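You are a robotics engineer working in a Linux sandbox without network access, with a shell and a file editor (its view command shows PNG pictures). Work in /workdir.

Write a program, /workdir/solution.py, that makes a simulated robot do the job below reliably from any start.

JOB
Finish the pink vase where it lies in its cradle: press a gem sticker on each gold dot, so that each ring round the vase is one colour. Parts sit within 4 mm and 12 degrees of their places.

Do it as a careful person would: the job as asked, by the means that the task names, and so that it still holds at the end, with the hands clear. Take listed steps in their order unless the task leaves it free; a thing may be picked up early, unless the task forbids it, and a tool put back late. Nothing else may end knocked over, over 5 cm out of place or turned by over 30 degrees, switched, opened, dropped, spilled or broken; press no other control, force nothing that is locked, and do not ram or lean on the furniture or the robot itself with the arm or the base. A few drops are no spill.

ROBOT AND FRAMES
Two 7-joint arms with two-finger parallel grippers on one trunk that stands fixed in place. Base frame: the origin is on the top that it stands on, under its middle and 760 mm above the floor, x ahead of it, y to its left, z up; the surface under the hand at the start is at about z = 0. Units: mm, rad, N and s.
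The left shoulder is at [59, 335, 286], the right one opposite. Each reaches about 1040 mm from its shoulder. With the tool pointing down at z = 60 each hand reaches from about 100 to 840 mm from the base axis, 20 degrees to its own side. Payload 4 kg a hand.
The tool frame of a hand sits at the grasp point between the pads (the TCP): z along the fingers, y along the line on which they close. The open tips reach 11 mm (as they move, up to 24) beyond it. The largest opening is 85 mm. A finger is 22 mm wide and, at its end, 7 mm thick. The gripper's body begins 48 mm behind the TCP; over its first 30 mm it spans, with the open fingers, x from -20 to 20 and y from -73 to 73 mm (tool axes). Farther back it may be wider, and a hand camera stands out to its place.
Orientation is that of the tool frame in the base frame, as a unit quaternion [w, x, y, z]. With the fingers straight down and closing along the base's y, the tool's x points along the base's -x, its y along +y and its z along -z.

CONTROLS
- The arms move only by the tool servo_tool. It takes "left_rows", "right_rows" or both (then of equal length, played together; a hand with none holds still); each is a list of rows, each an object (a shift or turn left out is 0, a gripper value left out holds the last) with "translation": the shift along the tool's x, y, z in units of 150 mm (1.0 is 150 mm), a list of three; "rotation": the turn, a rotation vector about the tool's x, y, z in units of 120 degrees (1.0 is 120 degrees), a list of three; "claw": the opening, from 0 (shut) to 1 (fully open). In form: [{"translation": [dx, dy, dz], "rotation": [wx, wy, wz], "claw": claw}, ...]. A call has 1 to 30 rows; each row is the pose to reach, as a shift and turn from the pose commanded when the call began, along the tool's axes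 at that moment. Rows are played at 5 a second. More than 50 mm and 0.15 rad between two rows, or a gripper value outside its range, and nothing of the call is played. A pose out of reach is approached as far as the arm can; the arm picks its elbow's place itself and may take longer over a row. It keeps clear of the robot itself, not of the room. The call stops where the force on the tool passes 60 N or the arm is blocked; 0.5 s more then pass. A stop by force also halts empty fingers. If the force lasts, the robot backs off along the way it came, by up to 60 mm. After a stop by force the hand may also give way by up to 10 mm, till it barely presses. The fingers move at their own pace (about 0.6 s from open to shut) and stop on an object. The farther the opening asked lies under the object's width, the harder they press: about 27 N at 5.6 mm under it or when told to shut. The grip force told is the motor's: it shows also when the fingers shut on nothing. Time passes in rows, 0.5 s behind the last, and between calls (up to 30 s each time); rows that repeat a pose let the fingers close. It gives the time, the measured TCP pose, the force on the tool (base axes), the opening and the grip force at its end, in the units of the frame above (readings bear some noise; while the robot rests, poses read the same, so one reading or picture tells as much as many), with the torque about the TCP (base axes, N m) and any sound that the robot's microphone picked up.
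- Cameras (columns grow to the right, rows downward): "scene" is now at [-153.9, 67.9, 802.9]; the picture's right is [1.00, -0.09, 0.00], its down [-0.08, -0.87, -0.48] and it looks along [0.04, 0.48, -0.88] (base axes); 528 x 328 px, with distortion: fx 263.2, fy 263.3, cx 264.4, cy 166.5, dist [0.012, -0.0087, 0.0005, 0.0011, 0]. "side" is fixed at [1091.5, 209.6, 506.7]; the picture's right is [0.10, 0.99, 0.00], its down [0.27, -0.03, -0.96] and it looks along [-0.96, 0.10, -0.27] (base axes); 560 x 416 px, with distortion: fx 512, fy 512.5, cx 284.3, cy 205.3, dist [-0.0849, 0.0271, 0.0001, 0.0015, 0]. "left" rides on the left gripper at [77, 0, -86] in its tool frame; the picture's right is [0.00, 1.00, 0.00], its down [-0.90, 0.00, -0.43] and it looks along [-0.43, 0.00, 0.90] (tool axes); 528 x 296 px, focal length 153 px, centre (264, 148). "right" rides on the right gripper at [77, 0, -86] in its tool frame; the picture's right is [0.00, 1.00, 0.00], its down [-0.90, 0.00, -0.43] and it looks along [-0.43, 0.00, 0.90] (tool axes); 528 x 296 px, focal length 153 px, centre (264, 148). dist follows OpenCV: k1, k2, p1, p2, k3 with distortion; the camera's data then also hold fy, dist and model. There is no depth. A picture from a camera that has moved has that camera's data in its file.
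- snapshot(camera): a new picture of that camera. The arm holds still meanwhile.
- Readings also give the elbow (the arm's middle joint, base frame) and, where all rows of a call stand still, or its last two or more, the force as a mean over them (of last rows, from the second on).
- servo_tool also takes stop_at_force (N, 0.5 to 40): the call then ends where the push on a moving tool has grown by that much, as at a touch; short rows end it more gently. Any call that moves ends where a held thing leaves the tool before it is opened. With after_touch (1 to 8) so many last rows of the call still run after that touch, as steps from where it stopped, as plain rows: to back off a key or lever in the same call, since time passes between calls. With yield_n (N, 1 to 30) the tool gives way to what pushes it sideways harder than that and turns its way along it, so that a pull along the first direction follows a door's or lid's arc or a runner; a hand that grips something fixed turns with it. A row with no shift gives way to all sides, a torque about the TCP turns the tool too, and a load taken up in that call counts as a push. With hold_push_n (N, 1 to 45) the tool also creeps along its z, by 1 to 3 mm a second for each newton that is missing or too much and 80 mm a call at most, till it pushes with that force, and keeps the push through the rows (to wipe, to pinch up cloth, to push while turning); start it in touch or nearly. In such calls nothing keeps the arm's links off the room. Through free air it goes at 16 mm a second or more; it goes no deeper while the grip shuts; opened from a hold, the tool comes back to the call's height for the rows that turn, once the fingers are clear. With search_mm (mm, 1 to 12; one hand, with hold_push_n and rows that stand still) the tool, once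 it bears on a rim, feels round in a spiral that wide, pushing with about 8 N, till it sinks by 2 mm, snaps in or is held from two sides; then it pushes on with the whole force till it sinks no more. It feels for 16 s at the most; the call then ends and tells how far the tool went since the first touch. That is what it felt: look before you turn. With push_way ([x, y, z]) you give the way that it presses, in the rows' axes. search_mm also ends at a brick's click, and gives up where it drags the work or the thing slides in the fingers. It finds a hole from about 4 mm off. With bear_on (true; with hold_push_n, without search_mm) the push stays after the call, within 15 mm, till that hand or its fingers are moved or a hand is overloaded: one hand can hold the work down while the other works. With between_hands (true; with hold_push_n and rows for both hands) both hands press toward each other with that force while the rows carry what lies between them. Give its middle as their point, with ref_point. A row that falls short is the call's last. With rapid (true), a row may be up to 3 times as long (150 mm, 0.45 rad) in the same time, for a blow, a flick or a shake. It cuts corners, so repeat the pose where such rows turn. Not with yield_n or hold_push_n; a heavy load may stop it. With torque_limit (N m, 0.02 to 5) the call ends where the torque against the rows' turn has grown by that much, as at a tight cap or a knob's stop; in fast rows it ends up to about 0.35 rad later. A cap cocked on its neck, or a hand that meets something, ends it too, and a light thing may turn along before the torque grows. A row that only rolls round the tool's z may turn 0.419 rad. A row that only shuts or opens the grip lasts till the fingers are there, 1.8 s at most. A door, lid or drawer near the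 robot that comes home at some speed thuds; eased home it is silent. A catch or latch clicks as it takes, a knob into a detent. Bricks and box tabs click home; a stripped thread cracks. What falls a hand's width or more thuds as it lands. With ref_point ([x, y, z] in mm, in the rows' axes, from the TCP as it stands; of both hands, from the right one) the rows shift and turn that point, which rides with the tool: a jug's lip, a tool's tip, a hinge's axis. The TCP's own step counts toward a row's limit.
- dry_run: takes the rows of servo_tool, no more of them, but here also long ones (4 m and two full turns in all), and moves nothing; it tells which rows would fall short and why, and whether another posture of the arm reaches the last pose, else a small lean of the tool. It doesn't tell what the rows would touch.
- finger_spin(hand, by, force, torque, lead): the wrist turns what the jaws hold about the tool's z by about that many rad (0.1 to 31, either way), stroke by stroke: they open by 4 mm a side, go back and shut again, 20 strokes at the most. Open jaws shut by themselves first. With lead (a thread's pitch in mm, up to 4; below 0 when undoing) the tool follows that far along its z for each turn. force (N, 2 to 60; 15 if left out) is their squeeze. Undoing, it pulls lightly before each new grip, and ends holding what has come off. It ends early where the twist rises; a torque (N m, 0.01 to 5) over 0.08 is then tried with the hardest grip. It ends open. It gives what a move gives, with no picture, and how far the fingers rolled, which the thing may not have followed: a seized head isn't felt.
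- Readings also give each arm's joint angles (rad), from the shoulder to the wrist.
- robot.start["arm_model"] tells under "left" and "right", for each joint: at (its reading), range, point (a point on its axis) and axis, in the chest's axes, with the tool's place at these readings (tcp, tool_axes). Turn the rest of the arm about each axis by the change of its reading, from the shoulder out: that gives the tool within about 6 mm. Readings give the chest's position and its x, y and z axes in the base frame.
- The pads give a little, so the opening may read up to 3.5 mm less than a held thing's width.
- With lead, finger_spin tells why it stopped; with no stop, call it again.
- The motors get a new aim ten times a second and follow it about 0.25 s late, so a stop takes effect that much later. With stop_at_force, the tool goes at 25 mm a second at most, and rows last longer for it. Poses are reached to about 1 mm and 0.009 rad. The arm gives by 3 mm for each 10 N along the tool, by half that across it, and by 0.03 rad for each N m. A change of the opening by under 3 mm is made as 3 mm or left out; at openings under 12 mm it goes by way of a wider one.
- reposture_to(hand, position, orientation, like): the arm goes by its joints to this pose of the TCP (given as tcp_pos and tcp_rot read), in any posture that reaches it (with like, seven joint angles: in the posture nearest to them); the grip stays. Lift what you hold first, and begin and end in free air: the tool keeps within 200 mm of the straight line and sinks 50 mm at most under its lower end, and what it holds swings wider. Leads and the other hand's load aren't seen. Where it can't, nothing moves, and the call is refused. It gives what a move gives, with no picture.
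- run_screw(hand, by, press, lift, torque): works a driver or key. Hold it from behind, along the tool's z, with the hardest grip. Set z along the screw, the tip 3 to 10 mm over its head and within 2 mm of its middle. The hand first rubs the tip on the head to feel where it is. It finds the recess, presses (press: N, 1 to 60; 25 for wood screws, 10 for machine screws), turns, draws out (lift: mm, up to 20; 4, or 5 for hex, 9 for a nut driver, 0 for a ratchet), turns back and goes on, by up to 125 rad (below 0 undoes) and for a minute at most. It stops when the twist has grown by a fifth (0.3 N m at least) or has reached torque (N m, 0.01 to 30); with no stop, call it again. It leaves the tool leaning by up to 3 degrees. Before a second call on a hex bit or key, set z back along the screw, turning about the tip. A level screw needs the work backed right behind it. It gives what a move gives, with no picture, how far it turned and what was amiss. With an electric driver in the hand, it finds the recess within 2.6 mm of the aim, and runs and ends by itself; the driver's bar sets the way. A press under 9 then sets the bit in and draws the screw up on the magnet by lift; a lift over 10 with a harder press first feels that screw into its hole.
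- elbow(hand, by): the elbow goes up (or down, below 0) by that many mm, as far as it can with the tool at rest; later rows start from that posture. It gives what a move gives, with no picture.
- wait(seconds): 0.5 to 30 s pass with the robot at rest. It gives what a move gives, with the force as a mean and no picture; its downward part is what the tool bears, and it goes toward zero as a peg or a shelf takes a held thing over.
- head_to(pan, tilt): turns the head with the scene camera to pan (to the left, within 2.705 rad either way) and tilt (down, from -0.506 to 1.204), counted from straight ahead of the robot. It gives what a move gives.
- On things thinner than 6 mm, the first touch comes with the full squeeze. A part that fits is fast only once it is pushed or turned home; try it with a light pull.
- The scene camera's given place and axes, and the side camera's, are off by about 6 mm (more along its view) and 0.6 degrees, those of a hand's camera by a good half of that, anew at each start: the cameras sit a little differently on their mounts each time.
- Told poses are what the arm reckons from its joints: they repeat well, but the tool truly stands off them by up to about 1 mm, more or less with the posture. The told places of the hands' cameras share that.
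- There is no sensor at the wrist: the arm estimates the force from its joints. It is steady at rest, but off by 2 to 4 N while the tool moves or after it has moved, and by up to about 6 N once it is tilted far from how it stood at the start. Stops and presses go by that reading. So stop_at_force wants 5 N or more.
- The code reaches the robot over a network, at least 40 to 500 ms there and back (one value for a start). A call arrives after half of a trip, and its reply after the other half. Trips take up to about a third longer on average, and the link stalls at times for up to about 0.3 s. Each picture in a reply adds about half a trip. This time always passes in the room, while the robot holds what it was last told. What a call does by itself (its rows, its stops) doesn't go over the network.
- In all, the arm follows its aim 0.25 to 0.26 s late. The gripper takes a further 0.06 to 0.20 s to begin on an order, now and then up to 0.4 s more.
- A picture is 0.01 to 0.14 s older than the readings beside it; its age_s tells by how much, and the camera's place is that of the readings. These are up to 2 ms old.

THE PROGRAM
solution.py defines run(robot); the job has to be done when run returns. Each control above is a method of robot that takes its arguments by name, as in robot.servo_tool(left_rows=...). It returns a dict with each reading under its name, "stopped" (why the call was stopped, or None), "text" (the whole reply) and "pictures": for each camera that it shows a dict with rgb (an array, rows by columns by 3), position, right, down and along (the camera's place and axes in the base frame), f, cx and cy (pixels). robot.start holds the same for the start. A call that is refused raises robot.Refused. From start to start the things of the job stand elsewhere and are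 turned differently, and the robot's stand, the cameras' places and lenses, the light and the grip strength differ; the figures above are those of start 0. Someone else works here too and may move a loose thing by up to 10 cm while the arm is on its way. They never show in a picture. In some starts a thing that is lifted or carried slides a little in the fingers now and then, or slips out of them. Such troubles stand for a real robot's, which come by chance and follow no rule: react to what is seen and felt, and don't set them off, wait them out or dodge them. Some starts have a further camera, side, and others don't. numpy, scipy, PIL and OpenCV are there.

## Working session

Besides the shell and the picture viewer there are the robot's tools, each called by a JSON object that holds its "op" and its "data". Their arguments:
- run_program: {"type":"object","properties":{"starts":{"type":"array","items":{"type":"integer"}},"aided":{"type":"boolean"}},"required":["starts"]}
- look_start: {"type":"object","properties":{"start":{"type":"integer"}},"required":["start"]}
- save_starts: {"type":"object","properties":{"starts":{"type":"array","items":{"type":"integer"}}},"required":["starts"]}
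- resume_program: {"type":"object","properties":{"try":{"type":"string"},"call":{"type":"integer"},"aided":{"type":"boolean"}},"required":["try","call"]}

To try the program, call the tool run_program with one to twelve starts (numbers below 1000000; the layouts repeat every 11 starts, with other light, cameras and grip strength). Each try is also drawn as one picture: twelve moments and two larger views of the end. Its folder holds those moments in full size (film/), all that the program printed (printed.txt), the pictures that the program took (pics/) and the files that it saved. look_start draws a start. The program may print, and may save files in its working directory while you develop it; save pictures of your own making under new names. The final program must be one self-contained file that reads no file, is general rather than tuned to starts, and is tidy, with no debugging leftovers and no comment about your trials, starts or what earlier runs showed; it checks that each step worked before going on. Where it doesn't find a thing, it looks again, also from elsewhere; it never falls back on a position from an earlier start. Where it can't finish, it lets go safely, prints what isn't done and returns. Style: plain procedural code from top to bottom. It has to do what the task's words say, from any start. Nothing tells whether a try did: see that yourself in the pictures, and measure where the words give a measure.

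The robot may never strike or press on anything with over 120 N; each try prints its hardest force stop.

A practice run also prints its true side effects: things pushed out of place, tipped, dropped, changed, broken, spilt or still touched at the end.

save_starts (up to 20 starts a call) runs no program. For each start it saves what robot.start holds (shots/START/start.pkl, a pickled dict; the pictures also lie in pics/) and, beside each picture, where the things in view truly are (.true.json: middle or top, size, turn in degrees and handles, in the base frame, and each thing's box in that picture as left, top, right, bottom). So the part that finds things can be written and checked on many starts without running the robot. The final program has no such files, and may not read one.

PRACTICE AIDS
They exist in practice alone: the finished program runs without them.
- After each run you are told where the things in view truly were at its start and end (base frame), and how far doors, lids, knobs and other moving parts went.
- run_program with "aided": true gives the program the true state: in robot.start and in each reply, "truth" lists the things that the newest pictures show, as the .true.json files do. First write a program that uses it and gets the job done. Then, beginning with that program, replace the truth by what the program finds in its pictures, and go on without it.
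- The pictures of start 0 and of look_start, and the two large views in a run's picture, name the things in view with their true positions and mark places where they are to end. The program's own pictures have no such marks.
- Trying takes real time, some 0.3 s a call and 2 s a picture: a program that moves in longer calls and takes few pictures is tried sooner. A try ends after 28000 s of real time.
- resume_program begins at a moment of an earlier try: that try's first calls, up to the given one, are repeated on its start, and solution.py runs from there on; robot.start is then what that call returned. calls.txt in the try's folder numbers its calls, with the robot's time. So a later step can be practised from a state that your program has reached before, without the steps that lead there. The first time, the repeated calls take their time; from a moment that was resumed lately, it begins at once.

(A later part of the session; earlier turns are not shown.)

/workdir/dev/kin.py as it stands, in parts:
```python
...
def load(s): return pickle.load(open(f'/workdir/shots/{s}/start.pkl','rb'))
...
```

```bash
cd /workdir; ls; ls dev; cat dev/motion.py
```

```text
dev
pics
runs
shots
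solution.py
start0
__pycache__
aided1.py
cam.py
crop.py
kin.py
lib.py
m_scene.png
m_side.png
mont.py
motion.py
pm.py
sh.py
t.py
z.png
z.py
import pickle
from types import SimpleNamespace

import cv2
import numpy as np
from scipy.optimize import least_squares
from scipy.spatial.transform import Rotation

UP = np.array([0.0, 0.0, 1.0])

# The hand and the arm (mm).
FINGER_CORNER = np.array([11.0, 0.0, 24.0])  # camera-side end of the fingers, in tool axes
CAMERA_PLACE = np.array([77.0, 0.0, -86.0])
WRIST_PLACE = np.array([0.0, 0.0, -310.0])
LEAST_FOLD = 258.0  # the wrist cannot come much nearer to the shoulder than this
POST_ROOM = 135.0  # kept free round the foot of the head's post

# The work (mm).
VASE_RADIUS = 42.0
GEM_WIDTH = 19.3
GEM_HEIGHT = 10.7


class Trouble(Exception):
    """A step did not work."""


# ---------------------------------------------------------------- geometry

def unit(vector):
    return vector / np.linalg.norm(vector)


def across(vector, normal):
    """The part of a vector that lies in the plane with this normal."""
    return vector - normal * (vector @ normal)


def turn(axis, angle):
    return Rotation.from_rotvec(np.asarray(axis) * angle).as_matrix()


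def tool_axes(normal, out, lean):
    """Fingers toward a surface, the camera on the side `out`, the wrist leaning that way."""
    out = unit(across(out, normal))
    x = out * np.cos(lean) - normal * np.sin(lean)
    z = -out * np.sin(lean) - normal * np.cos(lean)
    return np.column_stack([x, np.cross(z, x), z])


def pose_over(foot, normal, out, lean, height):
    """The pose with the fingers either side of a gem at `foot`, their ends `height` above it."""
    axes = tool_axes(normal, out, lean)
    overlap = np.clip(0.9 / np.tan(lean + 1e-6), 1.5, 11.0)
    corner = foot + unit(across(out, normal)) * overlap + normal * height
    return corner - axes @ FINGER_CORNER, axes


def outward(arm, point):
    return unit(across(point - arm.shoulder, UP))


def within_fold(arm, pose):
    return np.linalg.norm(pose[0] + pose[1] @ WRIST_PLACE - arm.shoulder) >= LEAST_FOLD


def least_lean(arm, foot, normal, out):
    """The smallest lean at which the arm reaches a place so near to its base, or None."""
    for lean in np.radians(np.arange(0, 40, 2)):
        if all(within_fold(arm, pose_over(foot, normal, out, lean, h)) for h in (0, 45)):
            return lean
    return None


def unfolded(arm, pose):
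    """A pose in free air, leaned outward as far as the arm needs."""
    place, axes = pose
    step = turn(np.cross(UP, outward(arm, place)), 0.02)
    for _ in range(40):
        if within_fold(arm, (place, axes)):
            break
        axes = step @ axes
    return place, axes


def clear_of_post(pose):
    parts = [pose[0] + pose[1] @ part for part in (CAMERA_PLACE, WRIST_PLACE * 0.3)]
    return min(np.linalg.norm(part[:2]) for part in parts) > POST_ROOM


def plan_grasp(arm, foot, normal, least=0.0):
    """The side and lean with which to take a gem: upright if possible, and clear of the post."""
    options = []
    for yaw in np.radians(np.arange(-75, 76, 15)):
        out = turn(UP, yaw) @ outward(arm, foot)
        lean = least_lean(arm, foot, normal, out)
        if lean is not None and clear_of_post(pose_over(foot, normal, out, max(lean, least), 0)):
            options.append((max(lean, least) + 0.1 * abs(yaw), out, max(lean, least)))
    if not options:
        raise Trouble("a gem lies out of the hand's reach")
    return min(options, key=lambda option: option[0])[1:]


# ---------------------------------------------------------------- moving

def reading(arm, name):
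    return np.array(arm.reply[f"{arm.hand}_{name}"])


def measured_pose(arm):
    return reading(arm, "tcp_pos"), Rotation.from_quat(np.roll(reading(arm, "tcp_rot"), -1)).as_matrix()


def play(arm, poses, opening=None):
    """Plays one row for each pose, with the fingers told to the opening (mm) if one is given."""
    for first in range(0, len(poses), 30):
        place, axes = arm.aim
        rows = [{"translation": (axes.T @ (p - place) / 150).tolist(),
                 "rotation": (Rotation.from_matrix(axes.T @ r).as_rotvec() / np.radians(120)).tolist()}
                for p, r in poses[first:first + 30]]
        if opening is not None:
            for row in rows:
                row["claw"] = opening / 85
        arm.reply = arm.robot.servo_tool(**{f"{arm.hand}_rows": rows})
        arm.aim = poses[first:first + 30][-1]
        extra=[x for x in arm.reply['text'].split('\n') if not x.startswith(('left','right','clock','chest','head','truth'))]
        if extra: log(arm,'TEXT',extra)
        if arm.reply["stopped"]:
            arm.aim = measured_pose(arm)
            raise Trouble(f"the arm was stopped: {arm.reply['stopped']}")


def steps_between(start, goal, length):
    angle = Rotation.from_matrix(start[1].T @ goal[1]).magnitude()
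    return int(np.ceil(max(np.linalg.norm(goal[0] - start[0]) / length, angle / 0.1, 1)))


def blend(start, goal, share):
    twist = Rotation.from_matrix(start[1].T @ goal[1]).as_rotvec()
    return start[0] + (goal[0] - start[0]) * share, start[1] @ turn(twist, share)


def line(start, goal, length=25.0):
    count = steps_between(start, goal, length)
    return [blend(start, goal, (k + 1) / count) for k in range(count)]


def move(arm, goal, opening=None, length=25.0, rest=1):
    """Goes straight to a pose and rests there for some rows."""
    play(arm, line(arm.aim, goal, length) + [goal] * rest, opening)


def set_fingers(arm, opening):
    play(arm, [arm.aim] * 4, opening)


def shifted(pose, shift):
    return pose[0] + shift, pose[1]


def swung(arm, pose, angle):
    """A pose turned about the axis of the arm's base."""
    swing = turn(UP, angle)
    return arm.shoulder + swing @ (pose[0] - arm.shoulder), swing @ pose[1]


def bearing(arm, point):
    return np.arctan2(*(point - arm.shoulder)[1::-1])


def travel(arm, goal, opening=None):
    """Goes to a pose in free air, above the vase and round the front of the arm's base."""
    start = arm.aim
    level = max(start[0][2], goal[0][2], arm.safe_height)
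    first, last = (shifted(pose, UP * (level - pose[0][2])) for pose in (start, goal))
    a, b = bearing(arm, start[0]), bearing(arm, goal[0])
    ends = swung(arm, first, -a), swung(arm, last, -b)
    count = steps_between(*ends, 30.0) + int(abs(b - a) * max(1 / 0.13, (ends[0][0] + ends[1][0])[0] / 60))
    middle = [swung(arm, blend(*ends, k / count), a + (b - a) * k / count) for k in range(1, count + 1)]
    path = [unfolded(arm, pose) for pose in line(start, first) + middle + line(last, goal)[:-1]] + [goal]
    poses = []
    for pose in path:
        before = poses[-1] if poses else start
        if np.linalg.norm(pose[0] - before[0]) > 0.01 or not np.allclose(pose[1], before[1]):
            poses += [blend(before, pose, k / n) for n in [1 + int(Rotation.from_matrix(before[1].T @ pose[1]).magnitude() / 0.145)] for k in range(1, n + 1)]
    play(arm, poses + [goal] * 2, opening)
    place, axes = measured_pose(arm)
    miss = np.linalg.norm(place - goal[0]); twist = Rotation.from_matrix(axes.T @ goal[1]).magnitude()
    log(arm, 'travel', len(poses), 'miss %.1f %.3f' % (miss, twist), np.round(reading(arm, 'joint angles'), 2))
    if miss > 2.5 or twist > 0.03:
        arm.aim = place, axes
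        raise Trouble("the arm fell short of a pose")


def push_along(arm, normal):
    return reading(arm, "contact_force") @ normal


def feel(arm, pose, normal, depth=2.5):
    """Lowers the hand to `depth` under a pose; returns how far above that pose it came to rest."""
    above = shifted(pose, normal * 4)
    below = shifted(pose, -normal * depth)
    play(arm, line(arm.aim, above, 12.0) + line(above, below, 1.5) + [below] * 2)
    return (measured_pose(arm)[0] - pose[0]) @ normal


def log(arm, *words):
    print('%.0f' % arm.reply['clock'], *words, file=arm.log, flush=True)
```

```bash
cd /workdir; cat dev/aided1.py; cat solution.py; cat dev/sh.py; cat dev/cam.py; cat dev/kin.py; nproc; free -g
```

```text
import sys; sys.path.insert(0,'/workdir/dev')
from motion import *
np.set_printoptions(precision=1,suppress=True,linewidth=200)

def snap(arm, tag, **kw):
    r = arm.robot.snapshot(camera=arm.hand)
    arm.shots.append(dict(tag=tag, pic=r['pictures'][arm.hand], truth=r['truth'], pose=measured_pose(arm), width=float(reading(arm,'width')), **kw))
    for t in r['truth']: arm.seen[t['name'], tuple(t['centre']) if 'centre' in t else 0] = t
    return r['truth']

def true_gem(arm, near):
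    T=[np.array(t['centre']) for t in arm.reply['truth'] if t['name']=='gem sticker']
    return min(T,key=lambda c:np.linalg.norm(c-near))

def take_posture(arm):
    side = np.sign(arm.shoulder[1])
    out = turn(UP, side*1.1) @ np.array([1.,0,0])
    goal = across(arm.shoulder, UP) + out*320 + UP*330, tool_axes(UP, out, 0)
    arm.reply = arm.robot.reposture_to(hand=arm.hand, position=goal[0].tolist(), orientation=np.roll(Rotation.from_matrix(goal[1]).as_quat(),1).tolist(), like=[-1.1,0.1,0,1.7,0,1.35,0])
    arm.aim = goal
    log(arm,'posture',reading(arm,'joint angles'))

def view(arm, point, distance, yaw=0, roll=0, lean=0, back=0):
    out = outward(arm, point)
    normal = turn(out, np.radians(roll)) @ UP
    return unfolded(arm, (point + normal*distance - out*back, tool_axes(normal, turn(UP, np.radians(yaw)) @ out, np.radians(lean))))

def run(robot):
    hand = 'left' if robot.start['head pan, tilt'][0] > 0 else 'right'
    shoulder = np.array(robot.start['arm_model'][hand]['point'][1]) + robot.start['chest position']
    shoulder[:2] = (np.array(robot.start['arm_model'][hand]['point'][0]) + robot.start['chest position'])[:2]
    arm = SimpleNamespace(robot=robot, hand=hand, reply=robot.start, shoulder=shoulder, safe_height=175.0, log=open('log.txt','w'), shots=[], seen={})
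    try:
        work(arm)
    finally:
        pickle.dump(arm.shots, open('shots.pkl','wb'))

def work(arm):
    side = np.sign(arm.shoulder[1])
    take_posture(arm)
    T = snap(arm,'first')
    V = np.array([t for t in T if t['name']=='pink vase'][0]['centre']) + [0,0,4]
    top = V + UP*42
    for kw in [dict(distance=150), dict(distance=110,yaw=55), dict(distance=100,roll=25,lean=10), dict(distance=75,lean=25,back=10), dict(distance=100,roll=-25,lean=10), dict(distance=110,yaw=-55)]:
        travel(arm, view(arm, top, **kw)); snap(arm,'vase')
    base = across(arm.shoulder, UP)
    far = base + np.array([0,side*400,0]); near = base + np.array([0,-side*150,0])
    for kw in [dict(distance=150,back=70), dict(distance=110,back=0,yaw=30)]:
        travel(arm, view(arm, far, **kw)); snap(arm,'tile')
    for kw in [dict(distance=175,back=30,yaw=40*side), dict(distance=175,back=30,yaw=-40*side)]:
        p=view(arm, near, **kw); log(arm,'view',p[0],p[0]+p[1]@CAMERA_PLACE)
        travel(arm, p); snap(arm,'tile')
    gems = []
    for (n,c),t in arm.seen.items():
        if n=='gem sticker' and all(np.linalg.norm(np.array(c)-UP*5-g)>5 for g in gems): gems.append(np.array(c)-UP*5)
    log(arm,'gems',len(gems))
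    gems.sort(key=lambda g:np.linalg.norm((g-base)[:2]))
    gems=[gems[i] for i in (0,5,1,6,2,7,3,8,4,9,10) if i<len(gems)]
    axis = np.array([0,side,0.])
    sites = [(i,1) for i in range(7)] + [(i,-1) for i in range(3,7)]
    for gem,(i,row) in zip(gems,sites):
        normal = turn(axis, np.radians(22.5)*row) @ UP
        dot = V + axis*(i-3)*24 + normal*42
        out, lean = plan_grasp(arm, gem, UP, least_lean(arm, dot, normal, axis))
        log(arm,'GEM',gem,'dot',dot,'out',out,'lean %.0f'%np.degrees(lean))
        pose = pose_over(gem, UP, out, lean, 0)
        travel(arm, shifted(pose, UP*35), 30); snap(arm,'hover',gem=gem)
        h = feel(arm, pose, UP); log(arm,'tile felt %.1f %.1f'%(h,push_along(arm,UP)), true_gem(arm,gem))
        move(arm, shifted(pose, UP*(h+1.3)), rest=2); set_fingers(arm, 0)
        log(arm,'grip',reading(arm,'width'),reading(arm,'finger_force'),'h %.1f'%((measured_pose(arm)[0]-pose[0])[2]-h))
        move(arm, shifted(pose, UP*25), length=10); snap(arm,'held')
        pose = pose_over(dot, normal, axis, lean, 0)
        travel(arm, shifted(pose, normal*40)); snap(arm,'dot',dot=dot)
        P,R=measured_pose(arm); log(arm,'in hand',R.T@(true_gem(arm,P)-P),reading(arm,'width'))
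        if reading(arm,'width')<10: log(arm,'LOST'); snap(arm,'lost'); continue
        for attempt in range(6):
            h = feel(arm, pose, normal, 1.0); o=['h %.1f F %.1f'%(h,push_along(arm,normal))]
            move(arm, shifted(pose, normal*(h+1.5))); move(arm, shifted(pose, normal*(h+.7)), 18.6, rest=3)
            rest = push_along(arm,normal); o.append('g%.1f'%reading(arm,'finger_force'))
            for depth in np.arange(0.1,2.6,0.3):
                move(arm, shifted(pose, normal*(h-depth))); o.append('%.1f'%(push_along(arm,normal)-rest))
                if push_along(arm,normal)-rest>1.5: break
            before = true_gem(arm,dot)
            set_fingers(arm, 26); snap(arm,'released',dot=dot)
            after = true_gem(arm,dot); log(arm,*o,after-dot-normal*5.3)
            if np.linalg.norm(after-before)<2.3: break
            move(arm, shifted(pose, normal*.7)); set_fingers(arm, 0); move(arm, shifted(pose, normal*4))
        move(arm, shifted(pose, normal*16), length=8); set_fingers(arm, 0)
        t = feel(arm, shifted(pose, normal*GEM_HEIGHT), normal); log(arm,'top %.1f %.1f'%(t,push_along(arm,normal)))
        move(arm, shifted(pose, normal*20), length=5); move(arm, shifted(pose, normal*40), 30); snap(arm,'done',dot=dot)
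        log(arm,'END',true_gem(arm,dot)-dot-normal*5.3)
    for kw in [dict(distance=100,roll=25,lean=10), dict(distance=100,roll=-25,lean=10), dict(distance=150)]:
        travel(arm, view(arm, top, **kw), 85); snap(arm,'final')
import sys; sys.path.insert(0,'/workdir/dev')
from aided1 import *
import aided1
def work(arm):
    take_posture(arm)
    gem=np.array([-1,235,9.]); axis=np.array([0,1.,0]); normal=turn(axis,np.radians(22.5))@UP; dot=np.array([101.1,529,102.8])
    out, lean = plan_grasp(arm, gem, UP, 0)
    pose = shifted(pose_over(gem, UP, out, lean, 0),UP*25)
    travel(arm, view(arm, np.array([60,180,0.]), distance=175,back=30))
    travel(arm,pose)
    real=arm.robot.servo_tool
    class R:
        def servo_tool(s,**kw):
            try: print('DRY',arm.robot0.dry_run(**kw)['text'][:900])
            except Exception as e: print('dry',e)
            r=real(**kw); print([l for l in r['text'].split('\n') if not l.startswith(('right','chest','head','truth'))],r['stopped']); return r
    arm.robot0=arm.robot; arm.robot=R()
    travel(arm, shifted(pose_over(dot, normal, axis, lean, 0), normal*40))
aided1.work=work
import pickle,sys,cv2,numpy as np
# usage: sh.py RUN ncols scale crop(x0,y0,x1,y1|-) idx...
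S=pickle.load(open(sys.argv[1]+'/shots.pkl','rb')); nc=int(sys.argv[2]); sc=float(sys.argv[3])
cr=None if sys.argv[4]=='-' else [int(v) for v in sys.argv[4].split(',')]
sel=[]
for a in sys.argv[5:]:
    sel+= [int(a)%len(S)] if a.lstrip('-').isdigit() else [i for i,s in enumerate(S) if s['tag']==a]
ims=[]
for i in sel:
    im=np.ascontiguousarray(S[i]['pic']['rgb'][...,::-1])
    if cr: im=im[cr[1]:cr[3],cr[0]:cr[2]]
    im=cv2.resize(im,None,fx=sc,fy=sc,interpolation=cv2.INTER_CUBIC); cv2.putText(im,f"{i} {S[i]['tag']}",(3,14),0,.5,(0,255,255),1); ims.append(im)
while len(ims)%nc: ims.append(ims[0]*0)
cv2.imwrite('/workdir/dev/z.png',np.vstack([np.hstack(ims[i:i+nc]) for i in range(0,len(ims),nc)]))
import numpy as np, cv2
def K(p): return np.array([[p['f'],0,p['cx']],[0,p.get('fy',p['f']),p['cy']],[0,0,1.]])
def rays(p,uv):
    uv=np.array(uv,float).reshape(-1,1,2)
    n=cv2.undistortPoints(uv,K(p),np.array(p.get('dist',np.zeros(5)),float)).reshape(-1,2)
    d=n[:,:1]*np.array(p['right'])+n[:,1:]*np.array(p['down'])+np.array(p['along'])
    return d/np.linalg.norm(d,axis=1)[:,None]
def tri(obs):
    A=np.zeros((3,3));b=np.zeros(3)
    for p,uv in obs:
        d=rays(p,uv)[0]; M=np.eye(3)-np.outer(d,d); A+=M; b+=M@np.array(p['position'])
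    return np.linalg.solve(A,b)
def proj(p,X):
    X=np.array(X,float).reshape(-1,3)-p['position']
    c=X@np.c_[p['right'],p['down'],p['along']]
    return cv2.projectPoints(c,np.zeros(3),np.zeros(3),K(p),np.array(p.get('dist',np.zeros(5)),float))[0].reshape(-1,2)
import pickle, numpy as np
from scipy.spatial.transform import Rotation as Rot
from scipy.optimize import least_squares
def load(s): return pickle.load(open(f'/workdir/shots/{s}/start.pkl','rb'))
class Arm:
    def __init__(s,d,h):
        m=d['arm_model'][h]
        s.at=np.array(m['at']); s.rng=np.array(m['range']); C=np.array(d['chest position'])
        s.pt=np.array(m['point'])+C; s.ax=np.array(m['axis']); s.ax/=np.linalg.norm(s.ax,axis=1)[:,None]
        s.tcp=np.array(m['tcp'])+C; s.R=np.array(m['tool_axes']).T
    def fk(s,q,full=False):
        R=np.eye(3); t=np.zeros(3); P=[];A=[]
        for i in range(7):
            P.append(R@s.pt[i]+t); A.append(R@s.ax[i])
            Ri=Rot.from_rotvec(s.ax[i]*(q[i]-s.at[i])).as_matrix()
            t=t+R@(s.pt[i]-Ri@s.pt[i]); R=R@Ri
        if full: return R@s.tcp+t,R@s.R,np.array(P),np.array(A)
        return R@s.tcp+t,R@s.R
    def ik(s,p,R,q0,w=0.01,m=0.03):
        def f(q):
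            pp,RR=s.fk(q)
            return np.r_[pp-p,300*Rot.from_matrix(RR@R.T).as_rotvec(),w*(q-q0)]
        r=least_squares(f,np.clip(q0,s.rng[:,0]+m+1e-3,s.rng[:,1]-m-1e-3),bounds=(s.rng[:,0]+m,s.rng[:,1]-m))
        return r.x,np.linalg.norm(r.fun[:6])
def tool(n,out,al):
    n=np.array(n,float); n/=np.linalg.norm(n); o=np.array(out,float); o-=n*(o@n); o/=np.linalg.norm(o)
    z=-(n*np.cos(al)+o*np.sin(al)); x=-o*np.cos(al)+n*np.sin(al)
    return np.c_[x,np.cross(z,x),z]
if __name__=='__main__':
    np.set_printoptions(precision=2,suppress=True)
    d=load(0); a=Arm(d,'left')
    print(a.fk(np.zeros(7),True))
    b=Arm(d,'right'); print(b.fk(np.zeros(7),True))
    for y in [430,455,480,505,580]:
      for al in [0,10,15,20,25,30,35,40]:
        o=[]
        for ph in [-.4,.4]:
            R=tool([np.sin(ph),0,np.cos(ph)],[0,1,0],np.radians(al))
            q,e=a.ik(np.array([60+45*np.sin(ph),y,115]),R,np.array([-1.57,.2,0,2.2,0,1.2,-1.57]))
            o+= [q,round(e,1)]
        print(y,al,*o)
2
               total        used        free      shared  buff/cache   available
Mem:               3           0           3           0           0           3
Swap:              0           0           0
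```

```bash
cd /workdir; ls runs; cat runs/020_start7/log.txt | cut -c1-220 | head -120; cat runs/021_start7/printed.txt | cut -c1-600 | head -40
```

```text
002_start1
003_start0
004_start0
005_start0
006_start0
007_start0
008_start0
009_start0
010_start0
011_start0
012_start0
013_start0
013_start11
014_start0
014_start11
014_start22
015_start0
015_start11
015_start22
016_start0
016_start11
016_start22
017_start0
017_start11
017_start22
017_start33
017_start44
017_start55
018_start0
018_start44
018_start55
019_start0
019_start44
019_start55
020_start1
020_start7
021_start7
8 posture [-0.8  0.   0.3  1.8 -0.   1.4  0. ]
12 travel 11 miss 0.7 0.006 [-0.9 -0.3  0.3  2.3  0.1  1.2 -0.2]
17 travel 12 miss 0.3 0.006 [-1.2 -0.2  0.2  2.4  0.1  1.  -1. ]
21 travel 11 miss 0.3 0.002 [-0.8  0.2 -0.   2.2  0.3  1.2 -0.8]
24 travel 8 miss 0.1 0.004 [-1.3  0.2  0.1  2.2 -0.   1.2  0. ]
28 travel 8 miss 0.5 0.004 [-1.8  0.2  0.3  2.2 -0.3  1.2  0.9]
32 travel 11 miss 0.1 0.002 [-1.5 -0.2 -0.   2.4 -0.   1.   1. ]
36 travel 14 miss 0.6 0.004 [-1.5  0.3  0.   2.1 -0.   0.8  0. ]
40 travel 10 miss 0.4 0.005 [-1.5  0.5  0.1  1.9 -0.1  0.7 -0.4]
40 view [ 60.  210.2 175. ] [109.5 138.3 250.5]
52 travel 46 miss 0.8 0.004 [ 0.3 -0.2 -1.   2.5 -0.2  1.  -0.2]
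52 view [ 60.  210.2 175. ] [ 10.5 138.3 250.5]
57 travel 14 miss 0.3 0.005 [ 0.7 -0.2 -0.7  2.5 -0.1  0.9  0.9]
57 gems 11
57 GEM [ 46. 238.   9.] dot [101.1 433.  102.8] out [ 0.1 -1.   0. ] lean 32
62 travel 17 miss 0.4 0.001 [ 1.1  0.7 -0.6  2.5  0.3  0.7 -0.6]
66 tile felt -0.7 9.1 [ 46. 238.  14.]
70 grip 20.1 23.2 h 1.1
80 travel 31 miss 0.5 0.005 [-0.7  0.4  0.5  2.2 -0.1  1.2 -0.5]
80 in hand [ 7.2  0.4 20.8] 20.1
96 h 0.5 F 4.0 g23.1 0.5 0.4 0.7 0.7 3.3 [-0.1  0.   0.3]
102 top 0.0 7.0
105 END [-0.1  0.   0.3]
105 GEM [123. 697.   9.] dot [101.1 457.  102.8] out [0.2 1.  0. ] lean 4
111 travel 18 miss 0.6 0.005 [-1.1  0.6  0.4  2.  -0.3  0.7  0.3]
114 tile felt -0.4 6.5 [123. 697.  14.]
118 grip 20.1 22.5 h 1.0
125 travel 17 miss 0.9 0.007 [-0.3  0.1  0.4  2.4  0.2  1.  -1. ]
125 in hand [ 0.4  0.3 19.7] 20.1
142 h 0.4 F 2.0 g1.6 0.4 0.6 0.5 0.6 0.6 1.8 [ 2.9  0.  -1.7]
157 h 0.6 F 4.0 g1.6 0.1 2.1 [-0.1  0.   0.3]
164 top -0.8 8.1
166 END [-0.1  0.   0.3]
166 GEM [ 93. 240.   9.] dot [101.1 481.  102.8] out [ 0.3 -0.9  0. ] lean 32
176 travel 31 miss 0.7 0.004 [ 0.8  0.6 -0.5  2.4  0.3  0.7 -0.4]
179 tile felt -0.6 8.0 [ 93. 240.  14.]
183 grip 19.5 23.2 h 1.0
193 travel 30 miss 0.7 0.006 [-0.8  0.5  0.5  2.1 -0.1  1.3 -0.4]
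193 in hand [ 7.   0.4 20.5] 19.5
203 h 0.5 F 4.0 g1.6 1.8 [-0.1  0.   0.3]
210 top 0.1 6.7
213 END [-0.1  0.   0.3]
213 GEM [ 76. 703.   9.] dot [101.1 505.  102.8] out [0. 1. 0.] lean 0
219 travel 18 miss 0.7 0.006 [-1.2  0.6  0.4  2.1 -0.4  0.6  0.4]
222 tile felt -0.5 6.3 [ 76. 703.  14.]
226 grip 20.1 22.7 h 1.1
232 travel 16 miss 0.6 0.001 [-0.4  0.2  0.4  2.4  0.3  0.9 -0.9]
232 in hand [-0.5 -0.2 18.7] 20.1
247 h 0.5 F 6.0 g1.5 0.6 -1.0 -0.5 1.6 [ 2.9  0.  -0.7]
268 h 0.6 F 5.4 g1.0 1.5 -0.2 -0.5 1.4 1.1 0.9 3.2 [-0.1  1.   0.3]
275 top 0.1 11.5
278 END [-0.1  1.   0.3]
278 GEM [ -1. 235.   9.] dot [101.1 529.  102.8] out [-0.5 -0.8  0. ] lean 28
289 travel 38 miss 0.3 0.002 [ 1.6  0.7 -0.8  2.4  0.5  0.8 -0.7]
292 tile felt -0.6 9.1 [ -1. 235.  14.]
296 grip 20.1 23.3 h 1.0
303 travel 38 miss 325.8 2.426 [ 0.6  0.3 -0.5  2.2  0.1  1.2 -0.4]
DRY left hand would fall short: row 18, 19, 20, 21, 22, 23, 24, 25, 26, 27, 28, 29, 30 (row 18: the arm would meet the other arm; short by 19.0 mm and 0.14 rad; another posture of the arm reaches the last pose)
['clock: 27.1', 'left_tcp_pos: [156.7, 213.2, 174.5]', 'left_tcp_rot: [-0.159, 0.902, -0.345, -0.205]', 'left_contact_force: [-1.6, -1.0, 1.3]', 'left_ft_torque: [-0.12, -0.25, -0.2]', 'left_width: 85.1', 'left_finger_force: 0.1', 'left_joint angles: [-1.265, -0.731, -1.648, 2.183, -0.379, 1.358, 0.649]', 'left_elbow: [-36.8, 61.0, 595.0]', 'left hand out of reach, approached as far as the arm can: row 18 (row 18: the arm would meet the other arm; short by 19.0 mm and 0.14 rad)', "left joints allow a turn about the tool's z of: [1.047, 0.0]"] None
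DRY left hand would fall short: row 1, 2, 3, 4, 5, 6, 7, 8, 9, 10 (row 1: the arm would meet the other arm; short by 21.0 mm and 0.122 rad; another posture of the arm reaches the last pose)
['clock: 28.5', 'left_tcp_pos: [156.5, 213.1, 174.5]', 'left_tcp_rot: [-0.158, 0.902, -0.345, -0.204]', 'left_contact_force: [-1.6, -0.8, 1.3]', 'left_ft_torque: [-0.15, -0.24, -0.19]', 'left_width: 85.1', 'left_finger_force: 0.1', 'left_joint angles: [-1.264, -0.731, -1.646, 2.185, -0.377, 1.356, 0.649]', 'left_elbow: [-38.0, 61.0, 595.0]', 'left hand out of reach, approached as far as the arm can: row 1 (row 1: the arm would meet the other arm; short by 21.0 mm and 0.122 rad)', "left joints allow a turn about the tool's z of: [1.047, 0.0]"] None
Traceback (most recent call last):
  File "/workdir/dev/aided1.py", line 34, in run
    work(arm)
    ~~~~^^^^^
  File "solution.py", line 18, in work
    travel(arm, shifted(pose_over(dot, normal, axis, lean, 0), normal*40))
    ~~~~~~^^^^^^^^^^^^^^^^^^^^^^^^^^^^^^^^^^^^^^^^^^^^^^^^^^^^^^^^^^^^^^^^
  File "/workdir/dev/motion.py", line 192, in travel
    raise Trouble("the arm fell short of a pose")
motion.Trouble: the arm fell short of a pose
```

View /workdir/start0/pics/000_scene.png

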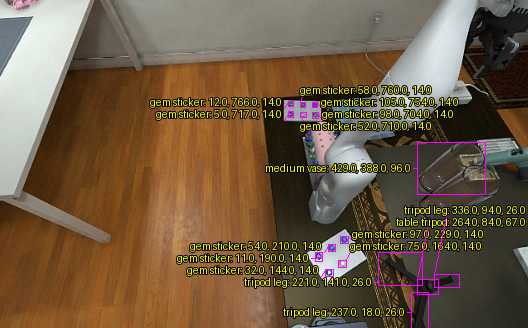

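```bash
cd /workdir; python3 dev/sh.py runs/020_start7 3 1 - 0 1 2 3 4 5 7 8 9 10 11 12; python3 - <<'E'
import pickle,json,glob,numpy as np
d=pickle.load(open('shots/0/start.pkl','rb'))
for h in ('left','right'):
    m=d['arm_model'][h]; print(h, np.round(m['range'],2).tolist()); print(np.round(m['axis'],2).tolist())
for s in range(11):
    names={}
    for f in glob.glob(f'shots/{s}/pics/*.true.json'):
        for t in json.load(open(f))['things']:
            if 'gem' in t['name']: continue
            c=t.get('centre') or t.get('top') or t.get('middle')
            names[(t['name'],tuple(c))]=t.get('size')
    print(s,[(n,c,sz) for (n,c),sz in names.items() if sz and (c[2]+sz[2]/2>110 or 'pink' in n)])
E
```

```text
left [[-3.05, 3.05], [-2.2, 2.2], [-3.05, 3.05], [0.03, 2.53], [-3.05, 3.05], [-2.04, 2.04], [-3.05, 3.05]]
[[0.0, 0.0, -1.0], [-0.2, 0.98, 0.0], [0.21, 0.04, 0.98], [-0.64, 0.76, 0.11], [0.76, 0.65, -0.07], [-0.65, 0.76, 0.0], [-0.0, 0.0, -1.0]]
right [[-3.05, 3.05], [-2.2, 2.2], [-3.05, 3.05], [0.03, 2.53], [-3.05, 3.05], [-2.04, 2.04], [-3.05, 3.05]]
[[0.0, 0.0, 1.0], [-0.76, 0.65, 0.0], [-0.26, -0.31, -0.92], [-0.76, 0.65, -0.0], [-0.65, -0.75, 0.11], [-0.76, 0.65, 0.0], [-0.0, -0.0, 1.0]]
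0 [('medium vase', (429.0, 388.0, 96.0), [84.0, 84.0, 190.0])]
1 []
2 [('tall vase', (394.0, 297.0, 113.0), [84.0, 84.0, 225.0])]
3 [('medium vase', (429.0, 388.0, 96.0), [84.0, 84.0, 190.0])]
4 []
5 []
6 [('tall vase', (394.0, 297.0, 113.0), [84.0, 84.0, 225.0])]
7 [('medium vase', (429.0, 388.0, 96.0), [84.0, 84.0, 190.0]), ('tall vase', (394.0, 297.0, 113.0), [84.0, 84.0, 225.0])]
8 []
9 []
10 [('medium vase', (429.0, 388.0, 96.0), [84.0, 84.0, 190.0]), ('tall vase', (394.0, 297.0, 113.0), [84.0, 84.0, 225.0])]
```

View /workdir/dev/z.png

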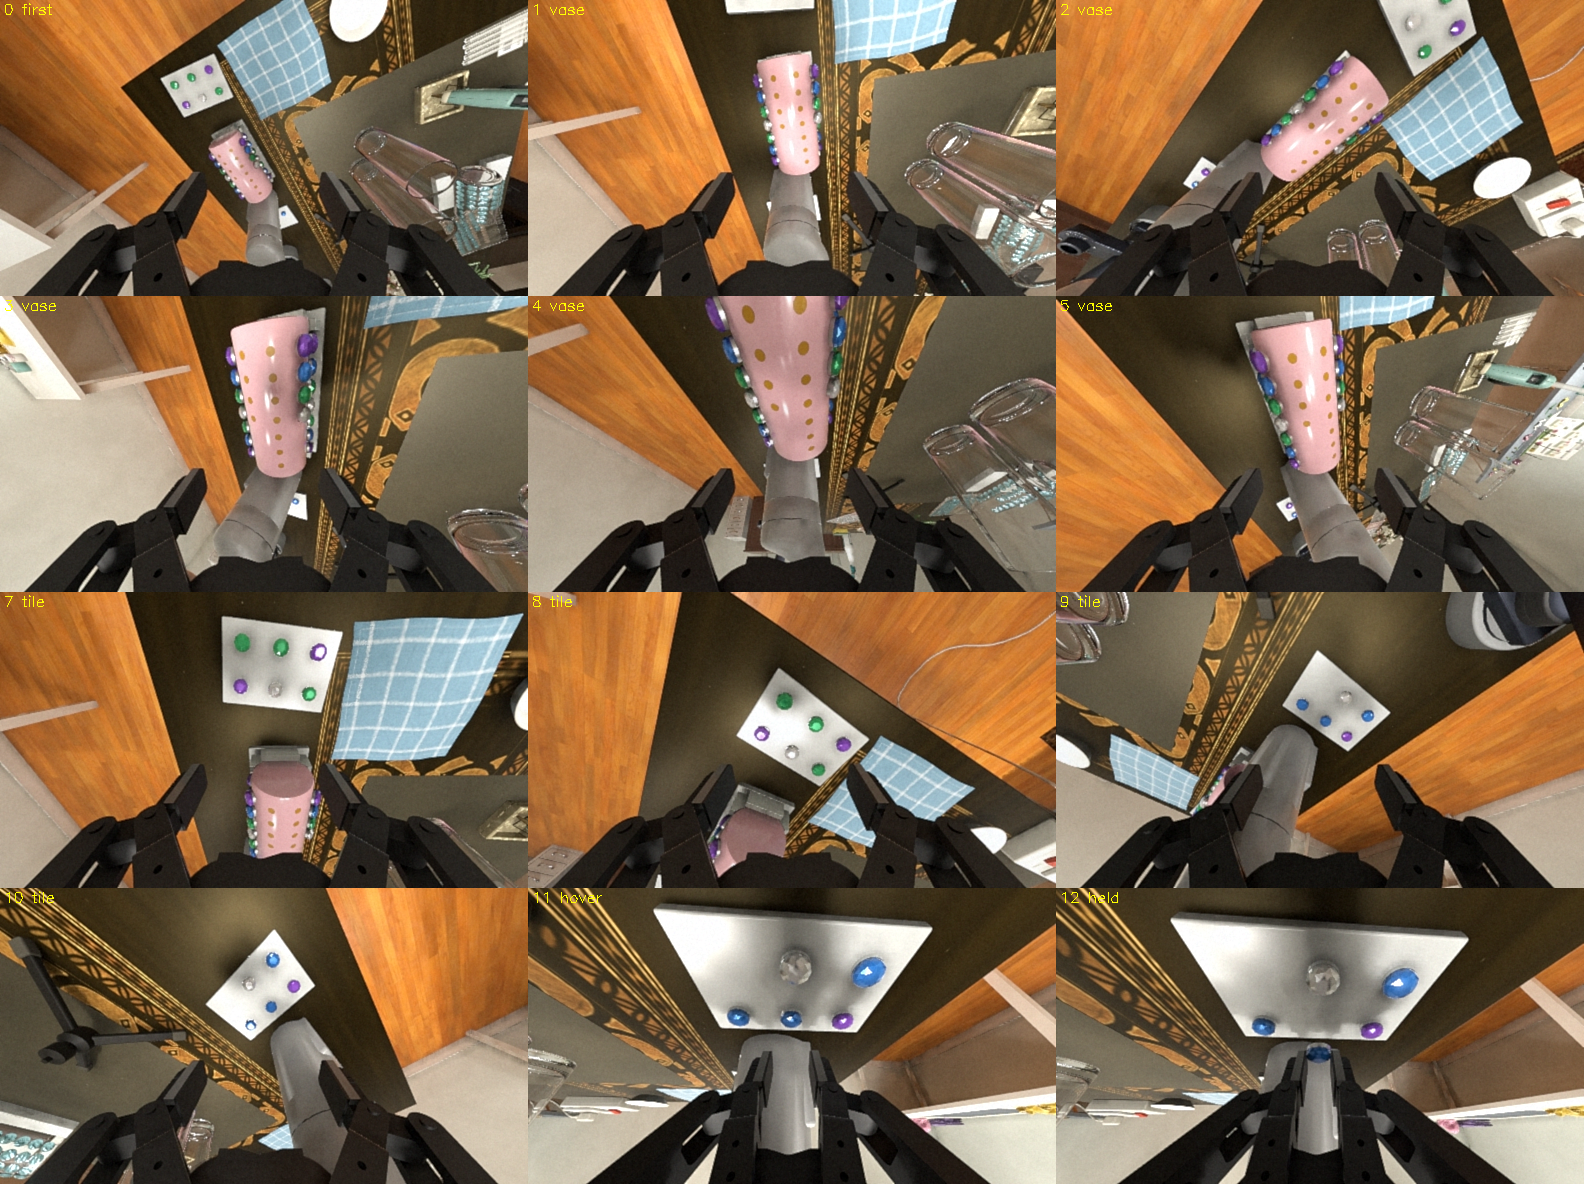

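```bash
cd /workdir; python3 - <<'E'
import pickle
for r in ('020_start1','020_start7'):
    S=pickle.load(open(f'runs/{r}/shots.pkl','rb')); print(r,[(i,s['tag']) for i,s in enumerate(S)][11:])
E
python3 dev/sh.py runs/020_start1 8 2.2 220,95,310,205 hover held dot
```

```text
020_start1 [(11, 'hover'), (12, 'held'), (13, 'dot'), (14, 'released'), (15, 'done'), (16, 'hover'), (17, 'held'), (18, 'dot'), (19, 'released'), (20, 'released'), (21, 'done'), (22, 'hover'), (23, 'held'), (24, 'dot'), (25, 'released'), (26, 'done'), (27, 'hover'), (28, 'held'), (29, 'dot'), (30, 'released'), (31, 'released'), (32, 'done'), (33, 'hover')]
020_start7 [(11, 'hover'), (12, 'held'), (13, 'dot'), (14, 'released'), (15, 'done'), (16, 'hover'), (17, 'held'), (18, 'dot'), (19, 'released'), (20, 'released'), (21, 'done'), (22, 'hover'), (23, 'held'), (24, 'dot'), (25, 'released'), (26, 'done'), (27, 'hover'), (28, 'held'), (29, 'dot'), (30, 'released'), (31, 'released'), (32, 'done'), (33, 'hover'), (34, 'held')]
```

View /workdir/dev/z.png

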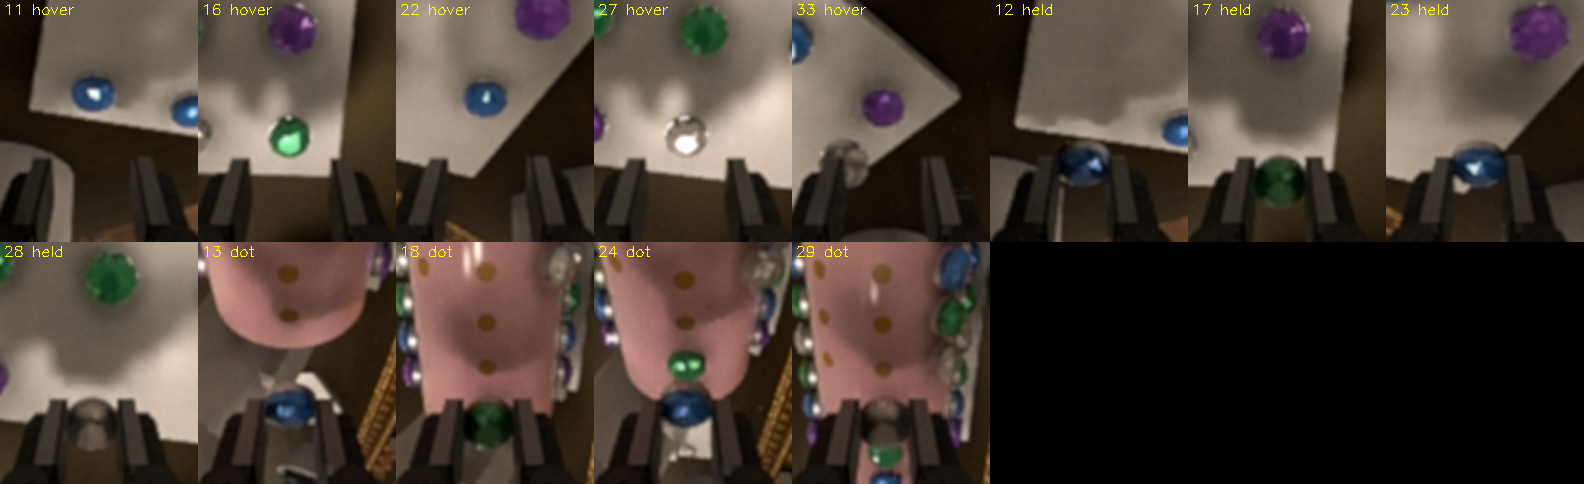

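```bash
cd /workdir; python3 - <<'E'
import pickle,cv2,numpy as np
S=pickle.load(open('runs/020_start7/shots.pkl','rb'))
def crop(i,x,y,h=28,s=7):
    im=cv2.copyMakeBorder(S[i]['pic']['rgb'],40,40,40,40,0)[y-h+40:y+h+40,x-h+40:x+h+40,::-1]
    return cv2.resize(im,None,fx=s,fy=s,interpolation=cv2.INTER_CUBIC)
ims=[crop(4,190,25),crop(4,310,30),crop(11,267,78),crop(11,342,84),crop(11,264,130),crop(12,264,168),crop(14,264,168),crop(19,264,175)]
cv2.imwrite('dev/z.png',np.vstack([np.hstack(ims[:4]),np.hstack(ims[4:])]))
print(S[14]['truth'][:3]); print([t for t in S[1]['truth'] if 'gem' not in t['name']])
E
```

```text
[{'name': 'gem sticker', 'centre': [29.0, 708.0, 14.0], 'size': [20.0, 20.0, 11.0], 'yaw': -96.0, 'tilt': 0, 'foot_top_z': [9.0, 20.0]}, {'name': 'gem sticker', 'centre': [103.0, 433.0, 108.0], 'size': [20.0, 20.0, 11.0], 'yaw': 82.0, 'tilt': 22, 'foot_top_z': [98.0, 117.0]}, {'name': 'gem sticker', 'centre': [35.0, 757.0, 14.0], 'size': [20.0, 20.0, 11.0], 'yaw': -96.0, 'tilt': 0, 'foot_top_z': [9.0, 20.0]}]
[{'name': 'pink vase', 'centre': [85.0, 505.0, 60.0], 'size': [190.0, 101.0, 93.0], 'yaw': -90.0, 'tilt': 0, 'foot_top_z': [13.0, 106.0]}, {'name': 'marbled cradle', 'centre': [85.0, 505.0, 22.0], 'size': [210.0, 100.0, 45.0], 'yaw': -90.0, 'tilt': 0, 'foot_top_z': [0.0, 45.0]}, {'name': 'table tripod', 'centre': [264.0, 84.0, 67.0], 'size': [34.0, 34.0, 58.0], 'yaw': 8.0, 'tilt': 0, 'foot_top_z': [38.0, 96.0]}, {'name': 'tripod leg', 'centre': [336.0, 94.0, 26.0], 'moves': 'turns', 'axis': [-0.13, 0.99, 0.0], 'pivot': [276.0, 86.0, 50.0], 'now': -0.0, 'shut_open': [0.0, 62.0]}, {'name': 'tripod leg', 'centre': [237.0, 18.0, 26.0], 'moves': 'turns', 'axis': [0.92, -0.38, 0.0], 'pivot': [260.0, 73.0, 50.0], 'now': -0.0, 'shut_open': [0.0, 62.0]}]
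```

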